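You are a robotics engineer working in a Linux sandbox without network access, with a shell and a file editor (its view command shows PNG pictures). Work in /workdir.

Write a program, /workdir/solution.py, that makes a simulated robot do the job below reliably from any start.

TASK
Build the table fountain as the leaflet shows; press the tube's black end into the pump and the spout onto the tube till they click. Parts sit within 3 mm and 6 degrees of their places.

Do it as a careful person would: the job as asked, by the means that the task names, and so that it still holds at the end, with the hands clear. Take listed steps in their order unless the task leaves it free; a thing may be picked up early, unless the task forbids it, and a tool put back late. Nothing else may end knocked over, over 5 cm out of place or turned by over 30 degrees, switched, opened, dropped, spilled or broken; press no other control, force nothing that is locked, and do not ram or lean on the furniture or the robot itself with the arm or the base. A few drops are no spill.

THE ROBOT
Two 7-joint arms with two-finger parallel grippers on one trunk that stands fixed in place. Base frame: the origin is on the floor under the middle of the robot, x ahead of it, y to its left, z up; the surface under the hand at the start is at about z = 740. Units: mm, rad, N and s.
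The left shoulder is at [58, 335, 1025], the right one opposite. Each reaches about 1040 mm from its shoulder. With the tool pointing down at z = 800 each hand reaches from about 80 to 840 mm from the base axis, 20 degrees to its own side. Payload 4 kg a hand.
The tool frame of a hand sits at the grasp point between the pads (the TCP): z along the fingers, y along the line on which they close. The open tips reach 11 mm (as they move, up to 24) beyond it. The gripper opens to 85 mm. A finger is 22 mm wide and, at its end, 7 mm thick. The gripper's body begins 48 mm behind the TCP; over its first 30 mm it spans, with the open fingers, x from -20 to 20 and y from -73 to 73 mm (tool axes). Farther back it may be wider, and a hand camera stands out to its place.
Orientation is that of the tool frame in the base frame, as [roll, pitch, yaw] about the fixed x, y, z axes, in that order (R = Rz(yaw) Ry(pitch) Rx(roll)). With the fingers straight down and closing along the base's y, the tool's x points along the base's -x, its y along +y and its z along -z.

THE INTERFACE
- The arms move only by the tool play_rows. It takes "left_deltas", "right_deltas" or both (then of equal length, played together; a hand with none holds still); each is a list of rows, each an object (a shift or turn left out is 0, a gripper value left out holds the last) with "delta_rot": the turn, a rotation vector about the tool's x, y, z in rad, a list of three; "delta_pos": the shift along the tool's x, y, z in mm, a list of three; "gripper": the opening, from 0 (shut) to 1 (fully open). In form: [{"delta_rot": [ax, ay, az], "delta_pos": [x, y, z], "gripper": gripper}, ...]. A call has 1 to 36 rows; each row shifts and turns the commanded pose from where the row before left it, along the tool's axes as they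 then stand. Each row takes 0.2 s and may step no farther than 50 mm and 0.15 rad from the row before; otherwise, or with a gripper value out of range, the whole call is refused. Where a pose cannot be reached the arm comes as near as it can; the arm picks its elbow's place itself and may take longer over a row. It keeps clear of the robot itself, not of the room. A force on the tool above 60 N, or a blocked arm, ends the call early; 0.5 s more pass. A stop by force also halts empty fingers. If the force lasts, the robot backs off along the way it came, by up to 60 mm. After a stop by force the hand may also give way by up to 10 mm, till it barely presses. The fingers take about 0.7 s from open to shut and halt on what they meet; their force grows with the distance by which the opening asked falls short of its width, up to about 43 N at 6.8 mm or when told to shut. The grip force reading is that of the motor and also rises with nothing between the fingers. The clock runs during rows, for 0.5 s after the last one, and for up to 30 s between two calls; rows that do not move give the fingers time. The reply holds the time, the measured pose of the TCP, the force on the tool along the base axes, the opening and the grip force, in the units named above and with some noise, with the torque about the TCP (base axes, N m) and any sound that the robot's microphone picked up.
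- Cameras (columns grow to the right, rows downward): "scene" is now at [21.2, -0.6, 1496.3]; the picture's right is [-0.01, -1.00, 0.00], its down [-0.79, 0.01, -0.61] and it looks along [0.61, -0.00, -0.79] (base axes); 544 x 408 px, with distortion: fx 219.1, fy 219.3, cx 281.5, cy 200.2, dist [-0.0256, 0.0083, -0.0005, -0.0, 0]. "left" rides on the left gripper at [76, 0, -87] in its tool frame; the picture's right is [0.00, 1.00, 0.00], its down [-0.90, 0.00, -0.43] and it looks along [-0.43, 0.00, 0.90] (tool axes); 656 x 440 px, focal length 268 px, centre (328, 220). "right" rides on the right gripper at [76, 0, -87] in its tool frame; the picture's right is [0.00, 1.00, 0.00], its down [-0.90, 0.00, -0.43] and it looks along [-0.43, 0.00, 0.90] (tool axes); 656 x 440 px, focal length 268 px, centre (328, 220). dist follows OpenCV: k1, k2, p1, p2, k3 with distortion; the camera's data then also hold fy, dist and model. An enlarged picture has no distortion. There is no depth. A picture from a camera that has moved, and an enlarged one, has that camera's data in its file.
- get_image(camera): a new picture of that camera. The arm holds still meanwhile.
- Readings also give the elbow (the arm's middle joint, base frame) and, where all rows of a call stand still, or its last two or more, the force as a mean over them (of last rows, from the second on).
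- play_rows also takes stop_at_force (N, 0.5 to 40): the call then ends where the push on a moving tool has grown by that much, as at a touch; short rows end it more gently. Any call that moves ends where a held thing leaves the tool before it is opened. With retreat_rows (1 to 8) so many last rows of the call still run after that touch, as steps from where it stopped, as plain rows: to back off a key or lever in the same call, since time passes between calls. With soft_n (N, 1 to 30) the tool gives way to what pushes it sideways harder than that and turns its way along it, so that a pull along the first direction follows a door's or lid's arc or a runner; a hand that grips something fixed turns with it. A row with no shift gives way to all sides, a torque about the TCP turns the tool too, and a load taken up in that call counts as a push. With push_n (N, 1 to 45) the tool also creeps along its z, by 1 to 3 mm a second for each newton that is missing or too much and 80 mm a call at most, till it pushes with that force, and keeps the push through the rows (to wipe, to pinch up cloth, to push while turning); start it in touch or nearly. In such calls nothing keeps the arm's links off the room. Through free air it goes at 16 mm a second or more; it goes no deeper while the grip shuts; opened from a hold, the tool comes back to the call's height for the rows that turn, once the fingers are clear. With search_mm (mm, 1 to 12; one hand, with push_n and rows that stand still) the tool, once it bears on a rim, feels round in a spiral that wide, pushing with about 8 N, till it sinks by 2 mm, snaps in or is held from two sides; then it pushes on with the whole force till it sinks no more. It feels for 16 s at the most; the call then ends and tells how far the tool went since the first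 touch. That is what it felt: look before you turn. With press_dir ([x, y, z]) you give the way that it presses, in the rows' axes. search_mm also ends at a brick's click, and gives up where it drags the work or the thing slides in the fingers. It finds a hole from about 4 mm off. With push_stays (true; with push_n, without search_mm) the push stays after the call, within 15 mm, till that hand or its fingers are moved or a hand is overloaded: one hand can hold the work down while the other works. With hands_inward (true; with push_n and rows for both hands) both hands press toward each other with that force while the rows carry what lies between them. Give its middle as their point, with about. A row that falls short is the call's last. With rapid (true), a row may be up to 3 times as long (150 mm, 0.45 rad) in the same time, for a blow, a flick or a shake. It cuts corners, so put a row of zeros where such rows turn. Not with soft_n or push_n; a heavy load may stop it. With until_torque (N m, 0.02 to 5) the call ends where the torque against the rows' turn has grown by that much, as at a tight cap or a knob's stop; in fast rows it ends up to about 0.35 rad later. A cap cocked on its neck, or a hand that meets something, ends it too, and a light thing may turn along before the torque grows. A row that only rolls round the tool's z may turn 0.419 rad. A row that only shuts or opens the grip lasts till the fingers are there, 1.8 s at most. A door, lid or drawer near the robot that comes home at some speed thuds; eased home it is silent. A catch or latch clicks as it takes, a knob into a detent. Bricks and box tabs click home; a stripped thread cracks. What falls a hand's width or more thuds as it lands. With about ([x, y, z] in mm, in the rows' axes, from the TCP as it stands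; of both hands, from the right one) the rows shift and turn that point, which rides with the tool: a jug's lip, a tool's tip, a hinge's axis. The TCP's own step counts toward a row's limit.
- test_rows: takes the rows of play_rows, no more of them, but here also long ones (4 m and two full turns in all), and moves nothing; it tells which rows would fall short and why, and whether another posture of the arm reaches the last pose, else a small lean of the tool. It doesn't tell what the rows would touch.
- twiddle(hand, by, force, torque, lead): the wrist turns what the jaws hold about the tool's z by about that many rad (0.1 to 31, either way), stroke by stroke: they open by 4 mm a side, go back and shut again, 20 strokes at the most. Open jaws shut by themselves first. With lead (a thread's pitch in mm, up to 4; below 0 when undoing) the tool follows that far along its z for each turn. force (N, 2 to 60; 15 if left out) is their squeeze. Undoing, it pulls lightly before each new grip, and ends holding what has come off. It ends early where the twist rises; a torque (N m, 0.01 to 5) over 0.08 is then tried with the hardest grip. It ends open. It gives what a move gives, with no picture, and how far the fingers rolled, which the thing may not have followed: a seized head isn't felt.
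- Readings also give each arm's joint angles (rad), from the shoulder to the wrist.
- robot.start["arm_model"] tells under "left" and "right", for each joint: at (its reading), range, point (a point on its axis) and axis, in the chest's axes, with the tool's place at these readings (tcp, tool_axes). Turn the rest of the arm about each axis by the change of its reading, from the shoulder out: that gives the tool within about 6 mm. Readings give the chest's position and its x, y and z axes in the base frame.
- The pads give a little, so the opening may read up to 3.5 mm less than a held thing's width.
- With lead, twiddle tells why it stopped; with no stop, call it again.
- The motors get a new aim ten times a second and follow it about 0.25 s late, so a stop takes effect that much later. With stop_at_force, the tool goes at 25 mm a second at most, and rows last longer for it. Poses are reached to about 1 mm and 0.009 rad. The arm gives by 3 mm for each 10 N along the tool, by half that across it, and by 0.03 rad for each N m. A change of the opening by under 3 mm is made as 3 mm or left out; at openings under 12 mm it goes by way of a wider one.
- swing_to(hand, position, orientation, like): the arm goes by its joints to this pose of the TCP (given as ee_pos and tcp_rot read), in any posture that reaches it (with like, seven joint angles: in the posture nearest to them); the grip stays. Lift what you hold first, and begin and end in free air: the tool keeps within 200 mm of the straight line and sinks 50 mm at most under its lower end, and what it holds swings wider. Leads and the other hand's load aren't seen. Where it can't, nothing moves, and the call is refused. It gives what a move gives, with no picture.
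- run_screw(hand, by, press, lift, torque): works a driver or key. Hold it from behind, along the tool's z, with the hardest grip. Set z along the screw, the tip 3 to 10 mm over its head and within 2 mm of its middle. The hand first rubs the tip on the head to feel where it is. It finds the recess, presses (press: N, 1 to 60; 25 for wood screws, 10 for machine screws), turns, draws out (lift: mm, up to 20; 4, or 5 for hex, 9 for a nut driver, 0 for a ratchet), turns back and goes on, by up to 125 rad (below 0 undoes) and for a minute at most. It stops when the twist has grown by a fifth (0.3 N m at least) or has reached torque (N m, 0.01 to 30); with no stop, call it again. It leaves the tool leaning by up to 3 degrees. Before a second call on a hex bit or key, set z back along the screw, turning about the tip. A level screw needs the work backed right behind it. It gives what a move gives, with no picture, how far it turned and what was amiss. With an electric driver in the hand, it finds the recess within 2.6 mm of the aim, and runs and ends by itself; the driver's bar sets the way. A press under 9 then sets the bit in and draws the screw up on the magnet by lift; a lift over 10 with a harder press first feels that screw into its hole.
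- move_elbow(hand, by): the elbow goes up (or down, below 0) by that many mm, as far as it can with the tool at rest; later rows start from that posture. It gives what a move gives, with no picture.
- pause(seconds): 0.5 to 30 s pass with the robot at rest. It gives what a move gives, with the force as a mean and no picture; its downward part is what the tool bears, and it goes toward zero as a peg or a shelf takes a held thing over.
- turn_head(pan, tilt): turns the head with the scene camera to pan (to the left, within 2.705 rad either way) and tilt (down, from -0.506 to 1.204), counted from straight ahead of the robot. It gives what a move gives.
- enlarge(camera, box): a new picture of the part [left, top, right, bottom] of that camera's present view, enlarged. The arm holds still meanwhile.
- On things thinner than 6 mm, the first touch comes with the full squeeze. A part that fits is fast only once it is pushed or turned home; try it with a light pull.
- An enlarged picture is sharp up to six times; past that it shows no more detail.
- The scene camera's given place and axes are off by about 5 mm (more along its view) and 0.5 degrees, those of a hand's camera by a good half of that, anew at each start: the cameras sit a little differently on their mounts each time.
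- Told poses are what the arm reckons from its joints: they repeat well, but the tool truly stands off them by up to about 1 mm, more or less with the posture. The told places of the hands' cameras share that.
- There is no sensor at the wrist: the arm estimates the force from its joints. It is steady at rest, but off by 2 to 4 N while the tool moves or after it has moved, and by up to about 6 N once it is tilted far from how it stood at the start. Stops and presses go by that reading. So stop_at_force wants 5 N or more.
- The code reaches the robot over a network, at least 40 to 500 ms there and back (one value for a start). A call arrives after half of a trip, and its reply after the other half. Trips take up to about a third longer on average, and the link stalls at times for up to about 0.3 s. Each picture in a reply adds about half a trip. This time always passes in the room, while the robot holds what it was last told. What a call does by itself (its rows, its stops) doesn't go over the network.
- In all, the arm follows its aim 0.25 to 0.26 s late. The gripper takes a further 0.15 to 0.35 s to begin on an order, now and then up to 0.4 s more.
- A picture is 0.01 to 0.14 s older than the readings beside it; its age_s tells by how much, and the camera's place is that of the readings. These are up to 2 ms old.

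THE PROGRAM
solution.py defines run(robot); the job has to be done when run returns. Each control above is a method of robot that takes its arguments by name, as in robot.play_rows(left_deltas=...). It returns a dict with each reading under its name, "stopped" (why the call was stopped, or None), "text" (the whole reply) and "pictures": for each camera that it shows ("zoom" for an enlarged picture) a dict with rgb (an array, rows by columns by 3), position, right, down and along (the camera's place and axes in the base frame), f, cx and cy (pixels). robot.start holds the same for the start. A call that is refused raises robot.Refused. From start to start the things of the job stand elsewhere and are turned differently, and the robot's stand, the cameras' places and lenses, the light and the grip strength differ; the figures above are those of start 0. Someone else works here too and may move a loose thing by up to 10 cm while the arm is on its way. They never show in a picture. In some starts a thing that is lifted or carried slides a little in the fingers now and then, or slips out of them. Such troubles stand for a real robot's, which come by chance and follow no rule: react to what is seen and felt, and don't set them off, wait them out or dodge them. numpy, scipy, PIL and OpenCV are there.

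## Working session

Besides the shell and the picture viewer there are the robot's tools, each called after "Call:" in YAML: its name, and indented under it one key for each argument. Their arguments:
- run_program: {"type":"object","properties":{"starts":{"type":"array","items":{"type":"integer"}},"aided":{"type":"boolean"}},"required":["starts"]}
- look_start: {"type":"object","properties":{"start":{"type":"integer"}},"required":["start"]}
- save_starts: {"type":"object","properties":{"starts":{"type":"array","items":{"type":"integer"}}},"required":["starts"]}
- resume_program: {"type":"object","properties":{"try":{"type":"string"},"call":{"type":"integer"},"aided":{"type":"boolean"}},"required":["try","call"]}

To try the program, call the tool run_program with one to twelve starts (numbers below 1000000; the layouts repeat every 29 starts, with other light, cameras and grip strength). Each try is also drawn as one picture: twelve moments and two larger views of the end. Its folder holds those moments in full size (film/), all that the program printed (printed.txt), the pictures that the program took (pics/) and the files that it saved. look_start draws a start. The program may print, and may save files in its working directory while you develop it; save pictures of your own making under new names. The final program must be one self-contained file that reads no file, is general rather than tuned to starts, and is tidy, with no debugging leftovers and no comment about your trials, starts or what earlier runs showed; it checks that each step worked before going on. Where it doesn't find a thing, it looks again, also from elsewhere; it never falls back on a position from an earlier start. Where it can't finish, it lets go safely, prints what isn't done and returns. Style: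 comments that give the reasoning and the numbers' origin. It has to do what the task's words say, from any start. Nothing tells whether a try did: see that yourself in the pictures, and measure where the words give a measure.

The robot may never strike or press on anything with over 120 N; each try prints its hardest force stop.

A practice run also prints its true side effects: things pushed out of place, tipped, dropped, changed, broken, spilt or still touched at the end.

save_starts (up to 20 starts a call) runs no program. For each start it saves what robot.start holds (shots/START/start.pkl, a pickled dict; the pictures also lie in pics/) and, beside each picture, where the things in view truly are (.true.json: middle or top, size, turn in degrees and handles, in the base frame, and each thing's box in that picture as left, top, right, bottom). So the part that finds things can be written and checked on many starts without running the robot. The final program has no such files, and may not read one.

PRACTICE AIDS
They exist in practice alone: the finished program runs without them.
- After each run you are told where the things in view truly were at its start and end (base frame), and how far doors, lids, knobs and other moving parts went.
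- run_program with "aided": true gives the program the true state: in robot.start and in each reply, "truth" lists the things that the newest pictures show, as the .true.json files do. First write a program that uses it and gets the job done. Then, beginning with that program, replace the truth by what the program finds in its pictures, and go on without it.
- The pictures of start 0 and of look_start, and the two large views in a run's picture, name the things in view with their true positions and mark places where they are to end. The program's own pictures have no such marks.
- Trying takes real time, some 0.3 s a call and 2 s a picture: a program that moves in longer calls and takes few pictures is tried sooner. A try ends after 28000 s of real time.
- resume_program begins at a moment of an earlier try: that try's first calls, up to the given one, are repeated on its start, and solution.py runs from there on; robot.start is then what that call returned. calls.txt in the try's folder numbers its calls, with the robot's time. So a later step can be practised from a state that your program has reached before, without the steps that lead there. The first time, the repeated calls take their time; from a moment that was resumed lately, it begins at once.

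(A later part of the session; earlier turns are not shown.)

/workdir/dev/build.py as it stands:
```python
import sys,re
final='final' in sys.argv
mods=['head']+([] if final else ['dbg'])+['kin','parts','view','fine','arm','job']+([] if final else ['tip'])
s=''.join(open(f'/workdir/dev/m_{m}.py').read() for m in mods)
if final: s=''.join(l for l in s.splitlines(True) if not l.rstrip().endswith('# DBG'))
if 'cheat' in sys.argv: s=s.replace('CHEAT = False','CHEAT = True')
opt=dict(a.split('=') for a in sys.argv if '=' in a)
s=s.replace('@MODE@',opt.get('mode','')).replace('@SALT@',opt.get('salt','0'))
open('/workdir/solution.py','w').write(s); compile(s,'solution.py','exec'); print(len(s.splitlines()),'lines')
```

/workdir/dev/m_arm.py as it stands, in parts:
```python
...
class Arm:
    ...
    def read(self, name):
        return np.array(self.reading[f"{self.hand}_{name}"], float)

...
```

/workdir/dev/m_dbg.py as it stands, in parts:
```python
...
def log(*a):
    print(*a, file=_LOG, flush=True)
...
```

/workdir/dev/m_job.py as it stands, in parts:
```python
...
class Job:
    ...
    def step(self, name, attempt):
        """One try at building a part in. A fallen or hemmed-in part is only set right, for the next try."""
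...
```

Call:
run_program:
  starts: [55,57,62,63,64,65,66,67,68,69,70,71]
  aided: true

```text
start 55: the program ran to its end; ended at 643 s after 318 calls; force stops 0; side effects: none; picture: runs/026_start55/film.png
truly, at the start (base frame, mm): cordless fountain pump middle [557.0, 201.0, 761.0], turned -151.0 degrees; pump cover middle [399.0, -83.0, 774.0], turned 27.0 degrees; large fountain dish middle [595.0, -305.0, 753.0], turned -90.0 degrees; white glazed bead middle [561.0, 294.0, 752.0], turned 85.0 degrees; middle fountain dish middle [735.0, -255.0, 753.0], turned -90.0 degrees; brown glazed bead middle [600.0, 108.0, 752.0], turned 146.0 degrees; small fountain dish middle [750.0, 70.0, 753.0], turned -90.0 degrees; blue glazed bead middle [790.0, 250.0, 752.0], turned -30.0 degrees; brass riser tube middle [680.0, 169.0, 847.0], turned 115.0 degrees; bud spout middle [465.0, -300.0, 758.0], turned 103.0 degrees; fountain basin middle [630.0, -80.0, 765.0], turned -90.0 degrees; tube block middle [680.0, 169.0, 757.0], turned -65.0 degrees; middle mould piece middle [570.0, -558.0, 779.0], turned 80.0 degrees
truly, at the end (base frame, mm): cordless fountain pump middle [631.0, -80.0, 770.0], turned 126.0 degrees; pump cover middle [632.0, -81.0, 783.0], turned 81.0 degrees; large fountain dish middle [630.0, -80.0, 830.0], turned -40.0 degrees; white glazed bead middle [630.0, -80.0, 855.0], turned 29.0 degrees; middle fountain dish middle [630.0, -80.0, 880.0], turned -89.0 degrees; brown glazed bead middle [631.0, -81.0, 905.0], turned 134.0 degrees; small fountain dish middle [631.0, -80.0, 930.0], turned -86.0 degrees; blue glazed bead middle [631.0, -79.0, 955.0], turned -60.0 degrees; brass riser tube middle [631.0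, -80.0, 880.0], turned 71.0 degrees; bud spout middle [631.0, -80.0, 988.0], turned 123.0 degrees; middle mould piece middle [570.0, -558.0, 779.0], turned 80.0 degrees; keyed mould end middle [531.0, -651.0, 779.0], turned -80.0 degrees; socketed mould end middle [650.0, -645.0, 779.0], turned -102.0 degrees
truly, parts that move: door lever turns from 0 (shut) to 40 (open) degrees: -0 at the start, -0 to -0 on the way, -0 at the end
pump: stopped in row 4 (left hand): the held thing left the tool; the commanded pose is now the measured one
pump: it does not stand where it seemed to
The fountain is built.

start 57: the program ran to its end; ended at 559 s after 286 calls; force stops 0; side effects: none; picture: runs/026_start57/film.png
truly, at the start (base frame, mm): cordless fountain pump middle [514.0, 155.0, 761.0], turned 13.0 degrees; pump cover middle [637.0, 184.0, 774.0], turned -89.0 degrees; large fountain dish middle [595.0, -255.0, 753.0], turned -90.0 degrees; white glazed bead middle [418.0, 132.0, 752.0], turned 82.0 degrees; middle fountain dish middle [735.0, -205.0, 753.0], turned -90.0 degrees; brown glazed bead middle [471.0, 229.0, 752.0], turned -139.0 degrees; small fountain dish middle [750.0, 120.0, 753.0], turned -90.0 degrees; blue glazed bead middle [634.0, 303.0, 752.0], turned -153.0 degrees; brass riser tube middle [752.0, 219.0, 847.0], turned 79.0 degrees; bud spout middle [471.0, -227.0, 758.0], turned -51.0 degrees; fountain basin middle [630.0, -30.0, 765.0], turned -90.0 degrees; tube block middle [752.0, 219.0, 757.0], turned -101.0 degrees
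truly, at the end (base frame, mm): cordless fountain pump middle [631.0, -30.0, 770.0], turned 3.0 degrees; pump cover middle [632.0, -30.0, 783.0], turned -103.0 degrees; large fountain dish middle [631.0, -28.0, 830.0], turned -72.0 degrees; white glazed bead middle [630.0, -29.0, 855.0], turned 60.0 degrees; middle fountain dish middle [631.0, -30.0, 880.0], turned -92.0 degrees; brown glazed bead middle [630.0, -29.0, 905.0], turned -164.0 degrees; small fountain dish middle [631.0, -29.0, 930.0], turned -55.0 degrees; blue glazed bead middle [631.0, -29.0, 955.0], turned 179.0 degrees; brass riser tube middle [631.0, -30.0, 880.0], turned 58.0 degrees; bud spout middle [631.0, -30.0, 988.0], turned -7.0 degrees; middle mould piece middle [570.0, -508.0, 779.0], turned 80.0 degrees; keyed mould end middle [531.0, -601.0, 779.0], turned -80.0 degrees; socketed mould end middle [650.0, -595.0, 779.0], turned -102.0 degrees; slip funnel middle [525.0, -725.0, 769.0], turned -90.0 degrees
small dish: it does not stand where it seemed to
The fountain is built.

start 62: the program ran to its end; ended at 516 s after 262 calls; force stops 0; side effects: none; picture: runs/026_start62/film.png
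truly, at the start (base frame, mm): cordless fountain pump middle [548.0, 245.0, 761.0], turned 82.0 degrees; pump cover middle [446.0, 27.0, 774.0], turned 115.0 degrees; large fountain dish middle [568.0, -261.0, 753.0], turned 8.0 degrees; white glazed bead middle [579.0, 343.0, 752.0], turned 9.0 degrees; middle fountain dish middle [731.0, -178.0, 753.0], turned -87.0 degrees; brown glazed bead middle [469.0, 179.0, 752.0], turned -17.0 degrees; small fountain dish middle [690.0, 188.0, 753.0], turned -92.0 degrees; blue glazed bead middle [498.0, 316.0, 752.0], turned -83.0 degrees; brass riser tube middle [694.0, 314.0, 847.0], turned 110.0 degrees; bud spout middle [494.0, -136.0, 758.0], turned -76.0 degrees; middle mould piece middle [570.0, -458.0, 779.0], turned 80.0 degrees; fountain basin middle [630.0, 20.0, 765.0], turned -90.0 degrees; keyed mould end middle [530.0, -551.0, 779.0], turned -80.0 degrees
truly, at the end (base frame, mm): cordless fountain pump middle [630.0, 21.0, 770.0], turned 62.0 degrees; pump cover middle [630.0, 21.0, 783.0], turned 62.0 degrees; large fountain dish middle [631.0, 22.0, 830.0], turned 52.0 degrees; white glazed bead middle [630.0, 20.0, 855.0], turned 48.0 degrees; middle fountain dish middle [630.0, 20.0, 880.0], turned -69.0 degrees; brown glazed bead middle [630.0, 22.0, 905.0], turned -27.0 degrees; small fountain dish middle [630.0, 21.0, 930.0], turned -79.0 degrees; blue glazed bead middle [631.0, 21.0, 955.0], turned -139.0 degrees; brass riser tube middle [630.0, 21.0, 880.0], turned 55.0 degrees; bud spout middle [630.0, 21.0, 988.0], turned -70.0 degrees; keyed mould end middle [530.0, -551.0, 779.0], turned -80.0 degrees; middle mould piece middle [570.0, -458.0, 779.0], turned 80.0 degrees; slip funnel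 middle [525.0, -675.0, 769.0], turned -90.0 degrees; socketed mould end middle [650.0, -545.0, 779.0], turned -102.0 degrees; slip funnel middle [525.0, -721.0, 769.0], turned -90.0 degrees
The fountain is built.

start 63: the program ran to its end; ended at 490 s after 284 calls; force stops 0; side effects: none; picture: runs/026_start63/film.png
truly, at the start (base frame, mm): cordless fountain pump middle [542.0, 239.0, 761.0], turned -70.0 degrees; pump cover middle [414.0, 106.0, 774.0], turned 125.0 degrees; large fountain dish middle [520.0, -278.0, 753.0], turned -111.0 degrees; white glazed bead middle [757.0, 362.0, 752.0], turned 94.0 degrees; middle fountain dish middle [762.0, -299.0, 753.0], turned -123.0 degrees; brown glazed bead middle [907.0, 282.0, 752.0], turned -22.0 degrees; small fountain dish middle [780.0, 224.0, 753.0], turned 176.0 degrees; blue glazed bead middle [411.0, 235.0, 752.0], turned 31.0 degrees; brass riser tube middle [677.0, 256.0, 847.0], turned 87.0 degrees; bud spout middle [639.0, 178.0, 758.0], turned 110.0 degrees
truly, at the end (base frame, mm): cordless fountain pump middle [680.0, 21.0, 770.0], turned -89.0 degrees; pump cover middle [680.0, 20.0, 783.0], turned 97.0 degrees; large fountain dish middle [680.0, 21.0, 830.0], turned -149.0 degrees; middle fountain dish middle [681.0, 21.0, 880.0], turned -54.0 degrees; small fountain dish middle [680.0, 21.0, 930.0], turned 132.0 degrees; blue glazed bead middle [681.0, 20.0, 955.0], turned 48.0 degrees; brass riser tube middle [680.0, 21.0, 880.0], turned 76.0 degrees; bud spout middle [680.0, 21.0, 988.0], turned 99.0 degrees; keyed mould end middle [580.0, -551.0, 779.0], turned -80.0 degrees; middle mould piece middle [620.0, -458.0, 779.0], turned 80.0 degrees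; slip funnel middle [575.0, -675.0, 769.0], turned -90.0 degrees; socketed mould end middle [700.0, -545.0, 779.0], turned -102.0 degrees
truly, parts that move: door lever turns from 0 (shut) to 40 (open) degrees: -0 at the start, -0 to -0 on the way, -0 at the end
middle dish: stopped in row 5 (right hand): the held thing left the tool; the commanded pose is now the measured one
The fountain is built.

start 64: the program ran to its end; ended at 524 s after 268 calls; force stops 0; side effects: none; picture: runs/026_start64/film.png
truly, at the start (base frame, mm): cordless fountain pump middle [528.0, 228.0, 761.0], turned -91.0 degrees; pump cover middle [461.0, 330.0, 774.0], turned 146.0 degrees; large fountain dish middle [486.0, -264.0, 753.0], turned 109.0 degrees; white glazed bead middle [562.0, 383.0, 752.0], turned 107.0 degrees; middle fountain dish middle [700.0, -231.0, 753.0], turned -103.0 degrees; brown glazed bead middle [748.0, 275.0, 752.0], turned 51.0 degrees; small fountain dish middle [732.0, 176.0, 753.0], turned -91.0 degrees; blue glazed bead middle [483.0, 136.0, 752.0], turned 18.0 degrees; brass riser tube middle [612.0, 286.0, 847.0], turned 128.0 degrees; bud spout middle [432.0, -5.0, 758.0], turned 177.0 degrees; tube block middle [612.0, 286.0, 757.0], turned -52.0 degrees; fountain basin middle [630.0, -30.0, 765.0], turned -90.0 degrees; middle mould piece middle [570.0, -508.0, 779.0], turned 80.0 degrees
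truly, at the end (base frame, mm): cordless fountain pump middle [630.0, -29.0, 770.0], turned -111.0 degrees; pump cover middle [630.0, -30.0, 783.0], turned -178.0 degrees; large fountain dish middle [630.0, -30.0, 830.0], turned 52.0 degrees; white glazed bead middle [630.0, -29.0, 855.0], turned 48.0 degrees; middle fountain dish middle [631.0, -30.0, 880.0], turned -84.0 degrees; brown glazed bead middle [631.0, -29.0, 905.0], turned 53.0 degrees; small fountain dish middle [631.0, -29.0, 930.0], turned -110.0 degrees; blue glazed bead middle [631.0, -29.0, 955.0], turned 20.0 degrees; brass riser tube middle [630.0, -29.0, 880.0], turned 101.0 degrees; bud spout middle [630.0, -29.0, 988.0], turned 164.0 degrees; middle mould piece middle [570.0, -508.0, 779.0], turned 80.0 degrees; keyed mould end middle [531.0, -601.0, 779.0], turned -80.0 degrees; socketed mould end middle [650.0, -595.0, 779.0], turned -102.0 degrees; slip funnel middle [525.0, -725.0, 769.0], turned -90.0 degrees
truly, parts that move: door lever turns from 0 (shut) to 40 (open) degrees: -0 at the start, -0 to -0 on the way, -0 at the end
The fountain is built.

start 65: the program ran to its end; ended at 482 s after 261 calls; force stops 0; side effects: none; picture: runs/026_start65/film.png
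truly, at the start (base frame, mm): cordless fountain pump middle [483.0, 162.0, 761.0], turned 5.0 degrees; pump cover middle [571.0, 441.0, 774.0], turned -18.0 degrees; large fountain dish middle [480.0, -170.0, 753.0], turned -79.0 degrees; white glazed bead middle [528.0, 229.0, 752.0], turned -17.0 degrees; middle fountain dish middle [737.0, -135.0, 753.0], turned -80.0 degrees; brown glazed bead middle [592.0, 228.0, 752.0], turned -68.0 degrees; small fountain dish middle [778.0, 228.0, 753.0], turned -96.0 degrees; blue glazed bead middle [888.0, 371.0, 752.0], turned 110.0 degrees; brass riser tube middle [711.0, 325.0, 847.0], turned 91.0 degrees; bud spout middle [477.0, 1.0, 758.0], turned -166.0 degrees; fountain basin middle [680.0, 70.0, 765.0], turned -90.0 degrees; middle mould piece middle [620.0, -408.0, 779.0], turned 80.0 degrees
truly, at the end (base frame, mm): cordless fountain pump middle [681.0, 70.0, 770.0], turned 4.0 degrees; pump cover middle [681.0, 69.0, 783.0], turned -62.0 degrees; large fountain dish middle [680.0, 69.0, 830.0], turned -52.0 degrees; white glazed bead middle [681.0, 70.0, 855.0], turned -67.0 degrees; middle fountain dish middle [681.0, 70.0, 880.0], turned -64.0 degrees; brown glazed bead middle [681.0, 69.0, 905.0], turned -80.0 degrees; small fountain dish middle [680.0, 69.0, 930.0], turned -71.0 degrees; blue glazed bead middle [681.0, 69.0, 955.0], turned 84.0 degrees; brass riser tube middle [681.0, 70.0, 880.0], turned 71.0 degrees; bud spout middle [681.0, 70.0, 988.0], turned -151.0 degrees; keyed mould end middle [580.0, -502.0, 779.0], turned -80.0 degrees; middle mould piece middle [620.0, -408.0, 779.0], turned 80.0 degrees; slip funnel middle [575.0, -625.0, 769.0], turned -90.0 degrees; slip funnel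 middle [575.0, -671.0, 769.0], turned -90.0 degrees; socketed mould end middle [700.0, -495.0, 779.0], turned -102.0 degrees; slip funnel middle [575.0, -717.0, 769.0], turned -90.0 degrees
truly, parts that move: door lever turns from 0 (shut) to 40 (open) degrees: -0 at the start, -0 to -0 on the way, -0 at the end
The fountain is built.

start 66: the program ran to its end; ended at 511 s after 286 calls; force stops 0; side effects: none; picture: runs/026_start66/film.png
truly, at the start (base frame, mm): cordless fountain pump middle [455.0, -75.0, 761.0], turned -170.0 degrees; pump cover middle [562.0, 304.0, 774.0], turned -171.0 degrees; large fountain dish middle [548.0, -265.0, 753.0], turned 47.0 degrees; white glazed bead middle [815.0, 288.0, 752.0], turned -72.0 degrees; middle fountain dish middle [735.0, -155.0, 753.0], turned -90.0 degrees; brown glazed bead middle [366.0, 196.0, 752.0], turned -7.0 degrees; small fountain dish middle [697.0, 190.0, 753.0], turned -87.0 degrees; blue glazed bead middle [737.0, 421.0, 752.0], turned 154.0 degrees; brass riser tube middle [735.0, 281.0, 847.0], turned 93.0 degrees; bud spout middle [770.0, -261.0, 758.0], turned -101.0 degrees; fountain basin middle [630.0, 20.0, 765.0], turned -90.0 degrees; tube block middle [735.0, 281.0, 757.0], turned -87.0 degrees; middle mould piece middle [570.0, -458.0, 779.0], turned 80.0 degrees
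truly, at the end (base frame, mm): cordless fountain pump middle [629.0, 20.0, 770.0], turned -171.0 degrees; pump cover middle [629.0, 20.0, 783.0], turned 140.0 degrees; large fountain dish middle [630.0, 21.0, 830.0], turned 121.0 degrees; white glazed bead middle [630.0, 20.0, 855.0], turned -106.0 degrees; middle fountain dish middle [630.0, 21.0, 880.0], turned -148.0 degrees; brown glazed bead middle [630.0, 21.0, 905.0], turned -36.0 degrees; small fountain dish middle [631.0, 20.0, 930.0], turned -23.0 degrees; blue glazed bead middle [631.0, 21.0, 955.0], turned 116.0 degrees; brass riser tube middle [630.0, 20.0, 880.0], turned 73.0 degrees; bud spout middle [630.0, 20.0, 988.0], turned -74.0 degrees; keyed mould end middle [530.0, -552.0, 779.0], turned -80.0 degrees; middle mould piece middle [570.0, -458.0, 779.0], turned 80.0 degrees; slip funnel middle [525.0, -675.0, 769.0], turned -90.0 degrees; socketed mould end middle [650.0, -545.0, 779.0], turned -102.0 degrees; slip funnel middle [525.0, -721.0, 769.0], turned -90.0 degrees
truly, parts that move: door lever turns from 0 (shut) to 40 (open) degrees: -0 at the start, -0 to -0 on the way, -0 at the end
middle dish: it does not stand where it seemed to
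The fountain is built.

start 67: the program ran to its end; ended at 593 s after 286 calls; force stops 0; side effects: none; picture: runs/026_start67/film.png
truly, at the start (base frame, mm): cordless fountain pump middle [466.0, 238.0, 761.0], turned 88.0 degrees; pump cover middle [586.0, 196.0, 774.0], turned -84.0 degrees; large fountain dish middle [527.0, -316.0, 753.0], turned 16.0 degrees; white glazed bead middle [701.0, 338.0, 752.0], turned -125.0 degrees; middle fountain dish middle [720.0, -234.0, 753.0], turned 107.0 degrees; brown glazed bead middle [592.0, 308.0, 752.0], turned 155.0 degrees; small fountain dish middle [858.0, 265.0, 753.0], turned -166.0 degrees; blue glazed bead middle [438.0, 324.0, 752.0], turned 153.0 degrees; brass riser tube middle [710.0, 235.0, 847.0], turned 90.0 degrees; bud spout middle [398.0, 19.0, 758.0], turned 147.0 degrees; tube block middle [710.0, 235.0, 757.0], turned -90.0 degrees; fountain basin middle [630.0, -30.0, 765.0], turned -90.0 degrees; middle mould piece middle [570.0, -508.0, 779.0], turned 80.0 degrees
truly, at the end (base frame, mm): cordless fountain pump middle [631.0, -30.0, 770.0], turned 99.0 degrees; pump cover middle [632.0, -29.0, 783.0], turned -101.0 degrees; large fountain dish middle [631.0, -29.0, 830.0], turned 72.0 degrees; white glazed bead middle [631.0, -29.0, 855.0], turned -147.0 degrees; middle fountain dish middle [631.0, -30.0, 880.0], turned 126.0 degrees; brown glazed bead middle [631.0, -30.0, 905.0], turned 126.0 degrees; small fountain dish middle [632.0, -29.0, 930.0], turned 169.0 degrees; blue glazed bead middle [631.0, -29.0, 955.0], turned 144.0 degrees; brass riser tube middle [631.0, -29.0, 880.0], turned 45.0 degrees; bud spout middle [631.0, -29.0, 988.0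], turned 131.0 degrees; middle mould piece middle [570.0, -508.0, 779.0], turned 80.0 degrees; keyed mould end middle [531.0, -601.0, 779.0], turned -80.0 degrees; socketed mould end middle [650.0, -595.0, 779.0], turned -102.0 degrees; slip funnel middle [525.0, -725.0, 769.0], turned -90.0 degrees
truly, parts that move: door lever turns from 0 (shut) to 40 (open) degrees: -0 at the start, -0 to -0 on the way, -0 at the end
middle dish: it does not stand where it seemed to
The fountain is built.

start 68: the program ran to its end; ended at 681 s after 300 calls; force stops 0; side effects: none; picture: runs/026_start68/film.png
truly, at the start (base frame, mm): cordless fountain pump middle [452.0, 381.0, 761.0], turned -114.0 degrees; pump cover middle [550.0, 277.0, 774.0], turned 88.0 degrees; large fountain dish middle [490.0, -300.0, 753.0], turned 120.0 degrees; white glazed bead middle [442.0, 172.0, 752.0], turned 147.0 degrees; middle fountain dish middle [719.0, -186.0, 753.0], turned -96.0 degrees; brown glazed bead middle [760.0, 339.0, 752.0], turned -77.0 degrees; small fountain dish middle [750.0, 170.0, 753.0], turned -90.0 degrees; blue glazed bead middle [588.0, 404.0, 752.0], turned 162.0 degrees; brass riser tube middle [646.0, 219.0, 847.0], turned 118.0 degrees; bud spout middle [394.0, -122.0, 758.0], turned -79.0 degrees; fountain basin middle [630.0, 20.0, 765.0], turned -90.0 degrees; tube block middle [646.0, 219.0, 757.0], turned -62.0 degrees
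truly, at the end (base frame, mm): cordless fountain pump middle [631.0, 20.0, 770.0], turned 175.0 degrees; pump cover middle [631.0, 20.0, 783.0], turned 37.0 degrees; large fountain dish middle [631.0, 21.0, 830.0], turned 77.0 degrees; white glazed bead middle [630.0, 21.0, 855.0], turned 126.0 degrees; middle fountain dish middle [630.0, 22.0, 880.0], turned -80.0 degrees; brown glazed bead middle [630.0, 21.0, 905.0], turned -102.0 degrees; small fountain dish middle [630.0, 21.0, 930.0], turned -75.0 degrees; blue glazed bead middle [631.0, 21.0, 955.0], turned 118.0 degrees; brass riser tube middle [631.0, 20.0, 880.0], turned 77.0 degrees; bud spout middle [631.0, 21.0, 988.0], turned -79.0 degrees; keyed mould end middle [530.0, -551.0, 779.0], turned -80.0 degrees; middle mould piece middle [570.0, -458.0, 779.0], turned 80.0 degrees; slip funnel middle [525.0, -675.0, 769.0], turned -90.0 degrees; socketed mould end middle [650.0, -545.0, 779.0], turned -102.0 degrees; slip funnel middle [525.0, -721.0, 769.0], turned -90.0 degrees
truly, parts that move: door lever turns from 0 (shut) to 40 (open) degrees: -0 at the start, -0 to -0 on the way, -0 at the end
pump: stopped in row 2 (left hand): the held thing left the tool; the commanded pose is now the measured one
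large dish: stopped in row 4 (right hand): the held thing left the tool; the commanded pose is now the measured one
The fountain is built.

start 69: the program ran to its end; ended at 657 s after 310 calls; force stops 0; side effects: none; picture: runs/026_start69/film.png
truly, at the start (base frame, mm): cordless fountain pump middle [367.0, 72.0, 761.0], turned -13.0 degrees; pump cover middle [587.0, 51.0, 774.0], turned -90.0 degrees; large fountain dish middle [518.0, -438.0, 753.0], turned 63.0 degrees; white glazed bead middle [505.0, 44.0, 752.0], turned 68.0 degrees; middle fountain dish middle [696.0, -374.0, 753.0], turned -72.0 degrees; brown glazed bead middle [545.0, 127.0, 752.0], turned -104.0 degrees; small fountain dish middle [442.0, 211.0, 753.0], turned -172.0 degrees; blue glazed bead middle [597.0, 277.0, 752.0], turned 129.0 degrees; brass riser tube middle [676.0, 139.0, 847.0], turned 86.0 degrees; bud spout middle [443.0, -184.0, 758.0], turned 173.0 degrees; fountain basin middle [630.0, -130.0, 765.0], turned -90.0 degrees; tube block middle [676.0, 138.0, 757.0], turned -94.0 degrees; middle mould piece middle [571.0, -608.0, 779.0], turned 80.0 degrees
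truly, at the end (base frame, mm): cordless fountain pump middle [631.0, -129.0, 770.0], turned -61.0 degrees; pump cover middle [630.0, -130.0, 783.0], turned -119.0 degrees; large fountain dish middle [631.0, -129.0, 830.0], turned 61.0 degrees; white glazed bead middle [631.0, -130.0, 855.0], turned 56.0 degrees; middle fountain dish middle [631.0, -129.0, 880.0], turned -48.0 degrees; brown glazed bead middle [630.0, -129.0, 905.0], turned -118.0 degrees; small fountain dish middle [631.0, -130.0, 930.0], turned -174.0 degrees; blue glazed bead middle [631.0, -129.0, 955.0], turned 97.0 degrees; brass riser tube middle [631.0, -129.0, 880.0], turned 66.0 degrees; bud spout middle [631.0, -129.0, 988.0], turned 178.0 degrees; middle mould piece middle [571.0, -608.0, 779.0], turned 80.0 degrees; keyed mould end middle [531.0, -701.0, 779.0], turned -80.0 degrees
pump: it does not stand where it seemed to
cover: stopped in row 4 (left hand): the held thing left the tool; the commanded pose is now the measured one
The fountain is built.

start 70: the program ran to its end; ended at 550 s after 294 calls; force stops 0; side effects: none; picture: runs/026_start70/film.png
truly, at the start (base frame, mm): cordless fountain pump middle [405.0, 156.0, 761.0], turned -47.0 degrees; pump cover middle [698.0, 402.0, 774.0], turned 144.0 degrees; large fountain dish middle [578.0, -286.0, 753.0], turned -60.0 degrees; white glazed bead middle [491.0, 100.0, 752.0], turned 31.0 degrees; middle fountain dish middle [747.0, -157.0, 753.0], turned -89.0 degrees; brown glazed bead middle [477.0, 39.0, 752.0], turned -104.0 degrees; small fountain dish middle [781.0, 209.0, 753.0], turned -104.0 degrees; blue glazed bead middle [503.0, 279.0, 752.0], turned 122.0 degrees; brass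 riser tube middle [668.0, 237.0, 847.0], turned 116.0 degrees; bud spout middle [710.0, -288.0, 758.0], turned 1.0 degrees; tube block middle [668.0, 237.0, 757.0], turned -64.0 degrees; fountain basin middle [680.0, 20.0, 765.0], turned -90.0 degrees
truly, at the end (base frame, mm): cordless fountain pump middle [680.0, 21.0, 770.0], turned -6.0 degrees; pump cover middle [681.0, 22.0, 783.0], turned 111.0 degrees; large fountain dish middle [681.0, 22.0, 830.0], turned -18.0 degrees; white glazed bead middle [681.0, 21.0, 855.0], turned 86.0 degrees; middle fountain dish middle [680.0, 21.0, 880.0], turned -110.0 degrees; brown glazed bead middle [680.0, 20.0, 905.0], turned -86.0 degrees; small fountain dish middle [681.0, 20.0, 930.0], turned -122.0 degrees; blue glazed bead middle [681.0, 20.0, 955.0], turned 81.0 degrees; brass riser tube middle [680.0, 21.0, 880.0], turned 100.0 degrees; bud spout middle [680.0, 21.0, 988.0], turned 17.0 degrees; keyed mould end middle [580.0, -551.0, 779.0], turned -80.0 degrees; middle mould piece middle [620.0, -458.0, 779.0], turned 80.0 degrees; slip funnel middle [575.0, -675.0, 769.0], turned -90.0 degrees; socketed mould end middle [700.0, -545.0, 779.0], turned -102.0 degrees
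middle dish: stopped in row 4 (right hand): the held thing left the tool; the commanded pose is now the measured one
The fountain is built.

start 71: the program ran to its end; ended at 474 s after 283 calls; force stops 0; side effects: none; picture: runs/026_start71/film.png
truly, at the start (base frame, mm): cordless fountain pump middle [388.0, 321.0, 761.0], turned -24.0 degrees; pump cover middle [589.0, 182.0, 774.0], turned 10.0 degrees; large fountain dish middle [579.0, -268.0, 753.0], turned -89.0 degrees; white glazed bead middle [337.0, 97.0, 752.0], turned 46.0 degrees; middle fountain dish middle [725.0, -216.0, 753.0], turned -88.0 degrees; brown glazed bead middle [445.0, 202.0, 752.0], turned 166.0 degrees; small fountain dish middle [725.0, 129.0, 753.0], turned -85.0 degrees; blue glazed bead middle [584.0, 275.0, 752.0], turned -149.0 degrees; brass riser tube middle [708.0, 231.0, 847.0], turned 96.0 degrees; bud spout middle [401.0, -144.0, 758.0], turned 13.0 degrees; fountain basin middle [630.0, -30.0, 765.0], turned -90.0 degrees
truly, at the end (base frame, mm): cordless fountain pump middle [631.0, -30.0, 770.0], turned 16.0 degrees; pump cover middle [631.0, -30.0, 783.0], turned -9.0 degrees; large fountain dish middle [631.0, -29.0, 830.0], turned -47.0 degrees; white glazed bead middle [631.0, -30.0, 855.0], turned 90.0 degrees; middle fountain dish middle [629.0, -28.0, 880.0], turned -83.0 degrees; brown glazed bead middle [630.0, -29.0, 905.0], turned 146.0 degrees; small fountain dish middle [630.0, -29.0, 930.0], turned -57.0 degrees; blue glazed bead middle [630.0, -29.0, 955.0], turned -175.0 degrees; brass riser tube middle [630.0, -29.0, 880.0], turned 49.0 degrees; bud spout middle [629.0, -28.0, 988.0], turned 41.0 degrees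; middle mould piece middle [570.0, -508.0, 779.0], turned 80.0 degrees; keyed mould end middle [531.0, -601.0, 779.0], turned -80.0 degrees; socketed mould end middle [650.0, -595.0, 779.0], turned -102.0 degrees; slip funnel middle [525.0, -725.0, 769.0], turned -90.0 degrees
The fountain is built.
```

```bash
cd /workdir; cat > dev/scan.py <<'E'
import glob,re,sys,numpy as np
for f in sorted(glob.glob(f'runs/{sys.argv[1]}*/log.txt')):
    L=open(f).read().split('\n'); tag=f[5:-8]; last={}
    for i,l in enumerate(L):
        if l.startswith('=='): step=l[3:]
        m=re.match(r'  find (.*) ([\d.-]+) (\[.*?\]|None) TRUE \[(.*?), (.*?)\]',l)
        if m and step.startswith(m[1]):
            t=np.array([float(m[4]),float(m[5])]); last[m[1]]=t
            e=np.linalg.norm(np.array(m[3][1:-1].split(),float)-t) if m[3]!='None' else 999
            if e>13 or float(m[2])<0.45: print(tag,step,'FIND',m[2],round(e))
        m=re.match(r'  sight#(\d+) (.*) score ([\d.]+) share ([\d.]+) \[(.*?)\] dz ([\d.-]+) TRUE \[(.*?), (.*?)\]',l)
        if m:
            q=(float(m[3])+float(m[4]))/2; t=np.array([float(m[7]),float(m[8])]); e=np.linalg.norm(np.array(m[5].split(),float)[:2]-t)
            if q<0.68 or (e>4 and m[2]!='ring'): print(tag,step,'SIGHT',m[1],m[2],f'q {q:.2f} err {e:.0f} dz {m[6]} moved',np.round(np.linalg.norm(t-last.get(m[2],t))))
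        if l.startswith('TROUBLE'): print(tag,step,l[:70])
        m=re.match(r'  seat ([\d.-]+)',l)
        if m and not -3<float(m[1])<5.5: print(tag,step,'SEAT',m[1])
E
python3 dev/scan.py 026
```

```text
026_start55 pump 0 TROUBLE stopped in row 4 (left hand): the held thing left the tool; th
026_start55 pump 1 SIGHT 12 pump q 0.25 err 75 dz 2.7 moved 76.0
026_start55 pump 1 TROUBLE it does not stand where it seemed to TRUE [476.0, 267.0] z [74
026_start57 small dish 0 SIGHT 45 small dish q 0.34 err 43 dz -15.6 moved 60.0
026_start57 small dish 0 TROUBLE it does not stand where it seemed to TRUE [691.0, 111.0] z [74
026_start63 large dish 0 FIND 0.40 2
026_start63 middle dish 0 TROUBLE stopped in row 5 (right hand): the held thing left the tool; t
026_start65 pump 0 FIND 0.72 14
026_start66 middle dish 0 SIGHT 35 middle dish q 0.30 err 53 dz -0.0 moved 60.0
026_start66 middle dish 0 TROUBLE it does not stand where it seemed to TRUE [678.0, -137.0] z [7
026_start67 middle dish 0 SIGHT 35 middle dish q 0.33 err 61 dz 9.1 moved 84.0
026_start67 middle dish 0 TROUBLE it does not stand where it seemed to TRUE [637.0, -221.0] z [7
026_start68 pump 0 TROUBLE stopped in row 2 (left hand): the held thing left the tool; th
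026_start68 large dish 0 FIND 0.41 3
026_start68 large dish 0 TROUBLE stopped in row 4 (right hand): the held thing left the tool; t
026_start69 pump 0 SIGHT 10 pump q 0.29 err 122 dz 0.2 moved 98.0
026_start69 pump 0 TROUBLE it does not stand where it seemed to TRUE [270.0, 87.0] z [740
026_start69 cover 0 TROUBLE stopped in row 4 (left hand): the held thing left the tool; th
026_start69 large dish 0 FIND 0.41 4
026_start70 middle dish 0 TROUBLE stopped in row 4 (right hand): the held thing left the tool; t
026_start71 tube 0 SIGHT 19 tube q 0.86 err 10 dz -9.1 moved 148.0
026_start71 spout 0 SEAT 12.0
026_start71 spout 0 SEAT 11.8
```

View /workdir/runs/026_start63/film.png

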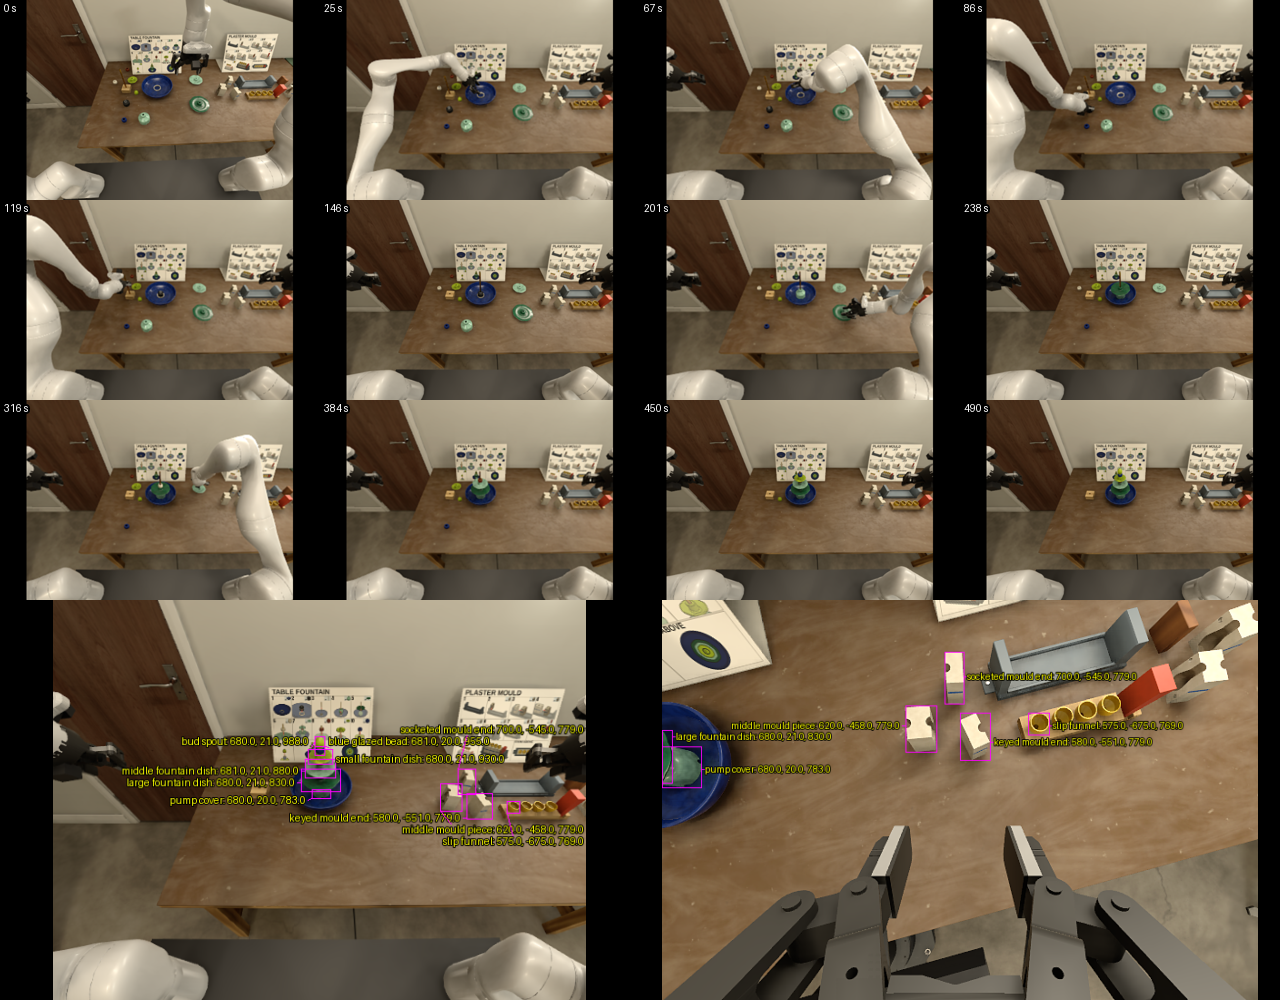

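```bash
cd /workdir; awk '/^== spout/{p=1} p' runs/026_start71/log.txt | grep -vE "^  find" | cut -c1-170 | sed -n 4,70p; awk '/^== tube/{p=1} /^== cover/{p=0} p' runs/026_start71/log.txt | grep -E "sight|held|seat|black|plumb"| cut -c1-170
```

```text
    l go [ 394.5 -136.8  822. ] [-64.  35.] err [ 1.9 -0.6  0.1] F [ 2.1 -0.5  0.5] w 51.6 t 432.6 q [ 0.7  0.7 -0.2  2.   0.4 -0.1 -0.1]
  sight#56 spout score 0.97 share 1.00 [ 399.29 -142.57  777.  ] dz 0.8 TRUE [401.0, -144.0] z [740.0, 777.0] tilt 0
    l go [ 395.8 -135.3  822. ] [-64.  35.] err [-0.3 -0.2 -0.1] F [ 2.4 -0.2  0.5] w 51.6 t 433.5 q [ 0.7  0.7 -0.2  2.   0.4 -0.1 -0.1]
  sight#57 spout score 0.93 share 1.00 [ 399.01 -142.72  777.  ] dz -0.1 TRUE [401.0, -144.0] z [740.0, 777.0] tilt 0
    l go [ 395.8 -135.3  770.1] [-64.  35.] err [0.1 0.2 0.2] F [ 0.2  0.  -0.6] w 51.6 t 436.2 q [ 0.8  0.8 -0.1  2.   0.4 -0.3 -0.1]
    grip 0 30.4 24.6 F [ 0.2 -0.1 -0.5]
    l go [ 395.9 -135.2 1080. ] [-64.  35.] err [ 0.6  0.6 -0.2] F [ 0.8 -0.3 -0.9] w 30.4 t 439.9 q [ 0.3  0.3 -0.7  1.6  0.2  0.7  0. ]
    l go [ 570.2  -42.8 1036.3] [-32.  35.] err [ 0.3 -0.6  1.2] F [-0.4 -0.9 -2.5] w 29.9 t 442.0 q [ 0.4  0.4 -0.4  1.6  0.4  0.6 -0.4]
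  sight#58 tube score 0.87 share 0.89 [629.48 -29.52 981.  ] dz 0.2 TRUE [631.0, -30.0] z [779.0, 981.0] tilt 0
    l go [ 617.4   31.6 1036.3] [-32.  35.] err [ 0.1  1.1 -0. ] F [ 1.5 -0.4 -1. ] w 29.9 t 443.5 q [ 0.1  0.5 -0.5  1.5  0.3  0.6 -0.2]
  sight#59 tube score 0.88 share 0.92 [629.17 -29.35 981.  ] dz 0.3 TRUE [631.0, -30.0] z [779.0, 981.0] tilt 0
  mouth [629.32 -29.44 981.04] 0.49115795016269154 TRUE [631.0, -30.0] z [779.0, 981.0] tilt 0
  sight#60 spout score 0.70 share 0.99 [ 628.51   24.52 1042.96] dz 1.9 TRUE [629.0, 25.0] z [1007.0, 1047.0] tilt 7
  held change [ 4.18 -3.75  1.86] tcp [ 617.5   32.7 1036.3]
    l go [ 618.5  -21.1 1021.5] [-32.  35.] err [-0.2 -0.4  0. ] F [ 0.3  0.  -2.5] w 29.9 t 444.8 q [ 0.3  0.5 -0.4  1.5  0.4  0.6 -0.3]
  lean [-0.01 -0.39]
    TEXT ["stopped in row 3 (left hand): the force on the tool changed by as much as was asked; the commanded pose now lies on the row's line, as far along as th"]
    l go [618.5 -21.1 983.4] [-32.  35.] err [ 0.6 -1.1 26. ] F [ 0.4  0.  -0.5] w 29.9 t 446.4 q [ 0.3  0.5 -0.4  1.5  0.4  0.5 -0.3]
  seat 12.0 TRUE [629.0, 25.0] z [1007.0, 1047.0] tilt 7
NOTE not seated
    l go [ 619.1  -22.2 1021.5] [-33.  35.] err [-0.6  0.4 -0.2] F [ 1.1 -0.3 -1.9] w 29.9 t 447.1 q [ 0.3  0.5 -0.4  1.5  0.4  0.6 -0.3]
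    l go [ 564.5  -37.1 1034.4] [-32.  35.] err [ 0.  -0.2 -0.2] F [ 1.3  1.  -1.2] w 29.9 t 448.4 q [ 0.4  0.4 -0.4  1.6  0.4  0.6 -0.4]
  sight#61 tube score 0.87 share 0.92 [630.3 -29.9 981. ] dz 0.4 TRUE [631.0, -30.0] z [779.0, 981.0] tilt 0
    l go [ 611.2   36.6 1034.4] [-32.  35.] err [ 0.5 -0.1 -0.1] F [-0.9 -1.2 -0.6] w 29.9 t 449.9 q [ 0.1  0.4 -0.5  1.6  0.3  0.6 -0.1]
  sight#62 tube score 0.87 share 0.93 [629.61 -29.82 981.  ] dz -0.2 TRUE [631.0, -30.0] z [779.0, 981.0] tilt 0
  mouth [629.86 -29.81 981.5 ] 0.8678248358861551 TRUE [631.0, -30.0] z [779.0, 981.0] tilt 0
  sight#63 spout score 0.71 share 1.00 [ 622.68   28.99 1042.84] dz -0.2 TRUE [623.0, 30.0] z [1005.0, 1045.0] tilt 6
  held change [-0.09  0.58 -0.15] tcp [ 611.7   36.5 1034.3]
    l go [ 619.2  -22.1 1022.1] [-32.  35.] err [-0.8  0.5 -0.1] F [ 1.1 -0.7 -1. ] w 29.9 t 451.4 q [ 0.3  0.5 -0.4  1.5  0.4  0.6 -0.3]
    l go [ 619.2  -22.1 1022.1] [-32.  35.] err [ 0.3 -0.1 -0.1] F [ 1.8 -1.4 -0.7] w 29.9 t 452.1 q [ 0.3  0.5 -0.4  1.5  0.4  0.6 -0.3]
  lean [ 0.52 -0.77]
    TEXT ["stopped in row 3 (left hand): the force on the tool changed by as much as was asked; the commanded pose now lies on the row's line, as far along as th"]
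    l go [619.2 -22.1 983.6] [-32.  35.] err [ 0.9  0.2 25.8] F [ 1.5 -1.  -0.6] w 29.9 t 453.8 q [ 0.3  0.5 -0.4  1.5  0.4  0.5 -0.3]
  seat 11.8 TRUE [623.0, 30.0] z [1005.0, 1045.0] tilt 6
NOTE not seated
    l go [ 620.1  -21.9 1022.1] [-33.  35.] err [-0.6 -0.2 -0.4] F [ 1.4  0.3 -3. ] w 29.9 t 455.3 q [ 0.3  0.5 -0.4  1.5  0.4  0.6 -0.3]
    l go [ 564.6  -38.  1034.6] [-32.  35.] err [-0.3  0.4  0.1] F [ 1.5 -1.3 -0.1] w 29.9 t 456.4 q [ 0.4  0.4 -0.3  1.6  0.4  0.6 -0.4]
  sight#64 tube score 0.88 share 0.93 [629.8  -29.72 981.  ] dz 0.6 TRUE [631.0, -30.0] z [779.0, 981.0] tilt 0
    l go [ 611.3   35.8 1034.6] [-32.  35.] err [0.1 0.1 0.7] F [ 0.3 -0.6 -0.2] w 29.9 t 458.0 q [ 0.2  0.4 -0.4  1.6  0.3  0.6 -0.1]
  sight#65 tube score 0.88 share 0.90 [629.44 -29.38 981.  ] dz 0.1 TRUE [631.0, -30.0] z [779.0, 981.0] tilt 0
  mouth [629.64 -29.58 980.85] 0.635243985709849 TRUE [631.0, -30.0] z [779.0, 981.0] tilt 0
  sight#66 spout score 0.71 share 1.00 [ 622.36   28.29 1043.71] dz 0.1 TRUE [623.0, 29.0] z [1006.0, 1046.0] tilt 6
  held change [ 0.07 -0.01  0.15] tcp [ 611.4   35.9 1035.3]
    l go [ 620.6  -22.9 1021.3] [-32.  35.] err [ 0.2 -0.2  0.3] F [-0.1  0.2 -0.9] w 29.9 t 459.4 q [ 0.3  0.5 -0.4  1.5  0.3  0.6 -0.3]
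  lean [ 2.   -1.61]
    TEXT ["stopped in row 4 (left hand): the force on the tool changed by as much as was asked; the commanded pose now lies on the row's line, as far along as th"]
    l go [620.6 -22.9 983.4] [-32.  35.] err [ 0.  -0.8 15.4] F [ 1.6 -0.4  1.9] w 29.9 t 461.4 q [ 0.4  0.5 -0.3  1.5  0.4  0.5 -0.3]
  seat 1.4 TRUE [623.0, 29.0] z [1006.0, 1046.0] tilt 6
    l go [620.6 -23.7 996.8] [-32.  35.] err [0.2 0.1 1.6] F [ 1.  -0.4  3.1] w 29.9 t 462.1 q [ 0.4  0.5 -0.3  1.5  0.4  0.5 -0.3]
    l go [620.8 -23.6 996.4] [-32.  36.] err [ 0.3 -0.1  1.1] F [ 0.2 -0.8  5.4] w 29.9 t 462.9 q [ 0.4  0.5 -0.3  1.5  0.4  0.5 -0.3]
    l go [621.1 -23.7 995.5] [-32.  36.] err [-0.4 -0.1  1.9] F [ 0.7 -0.1  7.5] w 29.9 t 463.6 q [ 0.4  0.5 -0.3  1.5  0.4  0.5 -0.3]
    l go [620.7 -23.8 995.4] [-32.  36.] err [ 0.6 -0.3  1.9] F [0.1 0.  9.8] w 29.9 t 464.4 q [ 0.4  0.5 -0.3  1.5  0.4  0.5 -0.3]
    l go [621.3 -24.1 995.3] [-32.  36.] err [0.1 0.2 1.9] F [ 0.  -0.3 10.7] w 29.9 t 465.1 q [ 0.4  0.5 -0.3  1.5  0.4  0.5 -0.3]
    TEXT ['heard: snap']
    l go [621.4 -23.9 995.2] [-32.  36.] err [ 0.  -0.6  1. ] F [-0.5 -0.1 12.4] w 29.9 t 465.8 q [ 0.4  0.5 -0.3  1.5  0.4  0.5 -0.3]
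    l go [ 621.4  -24.5 1006.2] [-32.  36.] err [-0.9  1.2 -9.6] F [ 1.5 -0.8  1.6] w 29.9 t 466.6 q [ 0.4  0.5 -0.3  1.5  0.4  0.5 -0.3]
    l go [618.6 -21.3 996.6] [-32.  35.] err [ 0.4 -0.3  0.1] F [ 1.7 -1.6  2.2] w 29.9 t 467.3 q [ 0.3  0.5 -0.3  1.5  0.4  0.5 -0.3]
    grip 51 51.3 0.0 F [ 0.2  1.6 -2.4]
    l go [ 580.5    3.2 1080. ] [-32.  35.] err [ 0.9 -0.6 -0.3] F [ 0.6  0.1 -0.6] w 51.3 t 470.6 q [ 0.3  0.4 -0.4  1.5  0.3  0.7 -0.2]
    l go [ 420.  480. 1120.] [15. 30.] err [ 1.2  1.  -0.2] F [-1.7  0.1 -1.1] w 51.3 t 474.1 q [-0.3 -0.2  0.2  1.9 -0.1  0.9  0.2]
  sight#15 tube score 0.88 share 0.72 [706.09 231.27 948.  ] dz 22.4 TRUE [708.0, 231.0] z [746.0, 948.0] tilt 0
  sight#16 tube score 0.87 share 0.75 [705.82 231.36 948.  ] dz 22.0 TRUE [708.0, 231.0] z [746.0, 948.0] tilt 0
  sight#17 pump score 0.93 share 0.99 [628.27 -29.95 791.  ] dz 0.1 TRUE [630.0, -30.0] z [749.0, 791.0] tilt 0
  sight#18 pump score 0.95 share 1.00 [628.09 -29.79 791.  ] dz -0.6 TRUE [630.0, -30.0] z [749.0, 791.0] tilt 0
  sight#19 tube score 0.90 share 0.83 [ 627.35  109.99 1017.09] dz -9.1 TRUE [634.0, 103.0] z [806.0, 1008.0] tilt 2
  held change [-1.18  3.27 -9.08] tcp [628.  109.3 963.4]
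  plumb 0.79 [633.77 100.42 806.01] [-123.06   -0.21   98.69] lean -2.01 side 0.2 TRUE [634.0, 103.0] z [806.0, 1008.0] tilt 2
  sight#20 tube score 0.88 share 0.83 [ 633.26  100.94 1008.48] dz -0.6 TRUE [635.0, 100.0] z [806.0, 1008.0] tilt 0
  held change [-0.27 -0.12 -0.55] tcp [631.1 104.7 964. ]
  plumb 0.76 [633.79  99.36 805.79] [-123.08    0.27   99.6 ] lean -0.22 side 0.0 TRUE [635.0, 100.0] z [806.0, 1008.0] tilt 0
  seat 1.0 TRUE [635.0, 100.0] z [806.0, 1008.0] tilt 0
```

```bash
cd /workdir; python3 dev/build.py final; cp solution.py dev/old/final_v2.py; awk 'length>120' solution.py | wc -l; grep -nE "DBG|log\(|open\(|truth|pickle" solution.py; python3 -m pyflakes solution.py 2>&1 | head; diff dev/old/final_v1.py solution.py
```

```text
1283 lines
0
253:    return np.log(cv2.GaussianBlur(pic["rgb"].astype(np.float32), (0, 0), blur) + 4)
290:        # Limits lie halfway between the parts' colours: log(R/G), log(B/G), log(brightness), less the table's.
python3.13: No module named pyflakes
232c232
<              ring=Part("white", ((9, 26), (19, 26)), ((19, 27.5), (19, 24.4))))
---
>              ring=Part("white", ((9, 26), (19, 26)), ((19, 27.5), (19, 24.4), (9, 22.7))))
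382a383,384
>             if part is PARTS["basin"]:      # no picture is as big, and it may well stand right before a leaflet
>                 foreign = 0
434c436
< def find_axis(pic, marks, foot, reach, near_half=False):
---
> def find_axis(pic, marks, foot, reach, near_half=False, decoys=()):
437c439,440
<     Only the direction of an edge counts, since gloss and shade can turn its contrast either way."""
---
>     Only the direction of an edge counts, since gloss and shade can turn its contrast either way.
>     Circles that appear within 12 mm of a decoy, the middle of another part's top, are passed over."""
454a458,461
>     pixels = project(pic, foot + grid + marks[0][0] * UP)
>     for decoy in decoys:
>         size = 12 * pic["f"] / np.linalg.norm(decoy - pic["position"])
>         score[np.linalg.norm(pixels - project(pic, decoy), axis=2) < size] = 0
639c646
<     def sight(self, part, foot, reach, rises=(0,)):
---
>     def sight(self, part, foot, reach, rises=(0,), decoys=()):
645c652,653
<         score, found = max((find_axis(pic, part.marks, foot + rise * UP, reach) for rise in rises), key=lambda r: r[0])
---
>         score, found = max((find_axis(pic, part.marks, foot + rise * UP, reach, decoys=decoys) for rise in rises),
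>                            key=lambda result: result[0])
809c817,819
<         """The hands' measure of the basin stands unless the scene camera, good to 8 mm, shows it elsewhere."""
---
>         """The hands' measure of the basin stands unless the scene camera, good to 8 mm, shows it elsewhere.
> 
>         Such a shift also leaves a fifth or more of the old outline without the basin's blue."""
812c822,826
<         if self.basin is None or (xy is not None and np.linalg.norm(xy - self.basin[:2]) > 18):
---
>         moved = self.basin is None
>         if not moved and xy is not None and np.linalg.norm(xy - self.basin[:2]) > 18:
>             rim = self.view.outline(PARTS["basin"], self.basin[None, :2])[0] - 5 * circle(24)
>             moved = self.view.at(self.view.open & ~self.view.masks["blue"], rim).mean() > 1 / 6
>         if moved:
913c927,929
<             seen = arm.sight(ring, basin, 12 if views else 40, rises=np.linspace(-12, 12, 7))
---
>             # A camera is off most along its view, which makes the ring seem higher or lower. Its three
>             # circles are evenly spaced, so all are needed: two would also fit 20 mm from the true height.
>             seen = arm.sight(ring, basin, 12 if views else 40, rises=np.linspace(-16, 16, 9))
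1036,1037c1052,1053
<     def pin_down(self, name, plan, reach):
<         """Corrects a standing part's place by a close look."""
---
>     def pin_down(self, name, plan):
>         """Corrects a standing part's place by a close look, within twice the scene camera's worst error."""
1039c1055,1058
<         seen = plan.arm.sight(plan.part, foot, reach)
---
>         # A bore down on the table looks as big as the tube's mouth, which is much nearer.
>         decoys = [self.lies[other].foot + STEPS[other].height * UP
>                   for other in STEPS if name == "tube" and other != name and other in self.lies]
>         seen = plan.arm.sight(plan.part, foot, 25, decoys=decoys)
1054c1073
<             self.pin_down(name, plan, 25)
---
>             self.pin_down(name, plan)
1065,1066d1083
<         if standing:
<             self.look_in_hand(plan, 7)
1070c1087
<     def look_in_hand(plan, reach=10):
---
>     def look_in_hand(plan):
1074c1091
<         seen = arm.sight(part, top - part.height * UP, reach, rises=(0, -4, -8))
---
>         seen = arm.sight(part, top - part.height * UP, 10, rises=(0, -4, -8))
```

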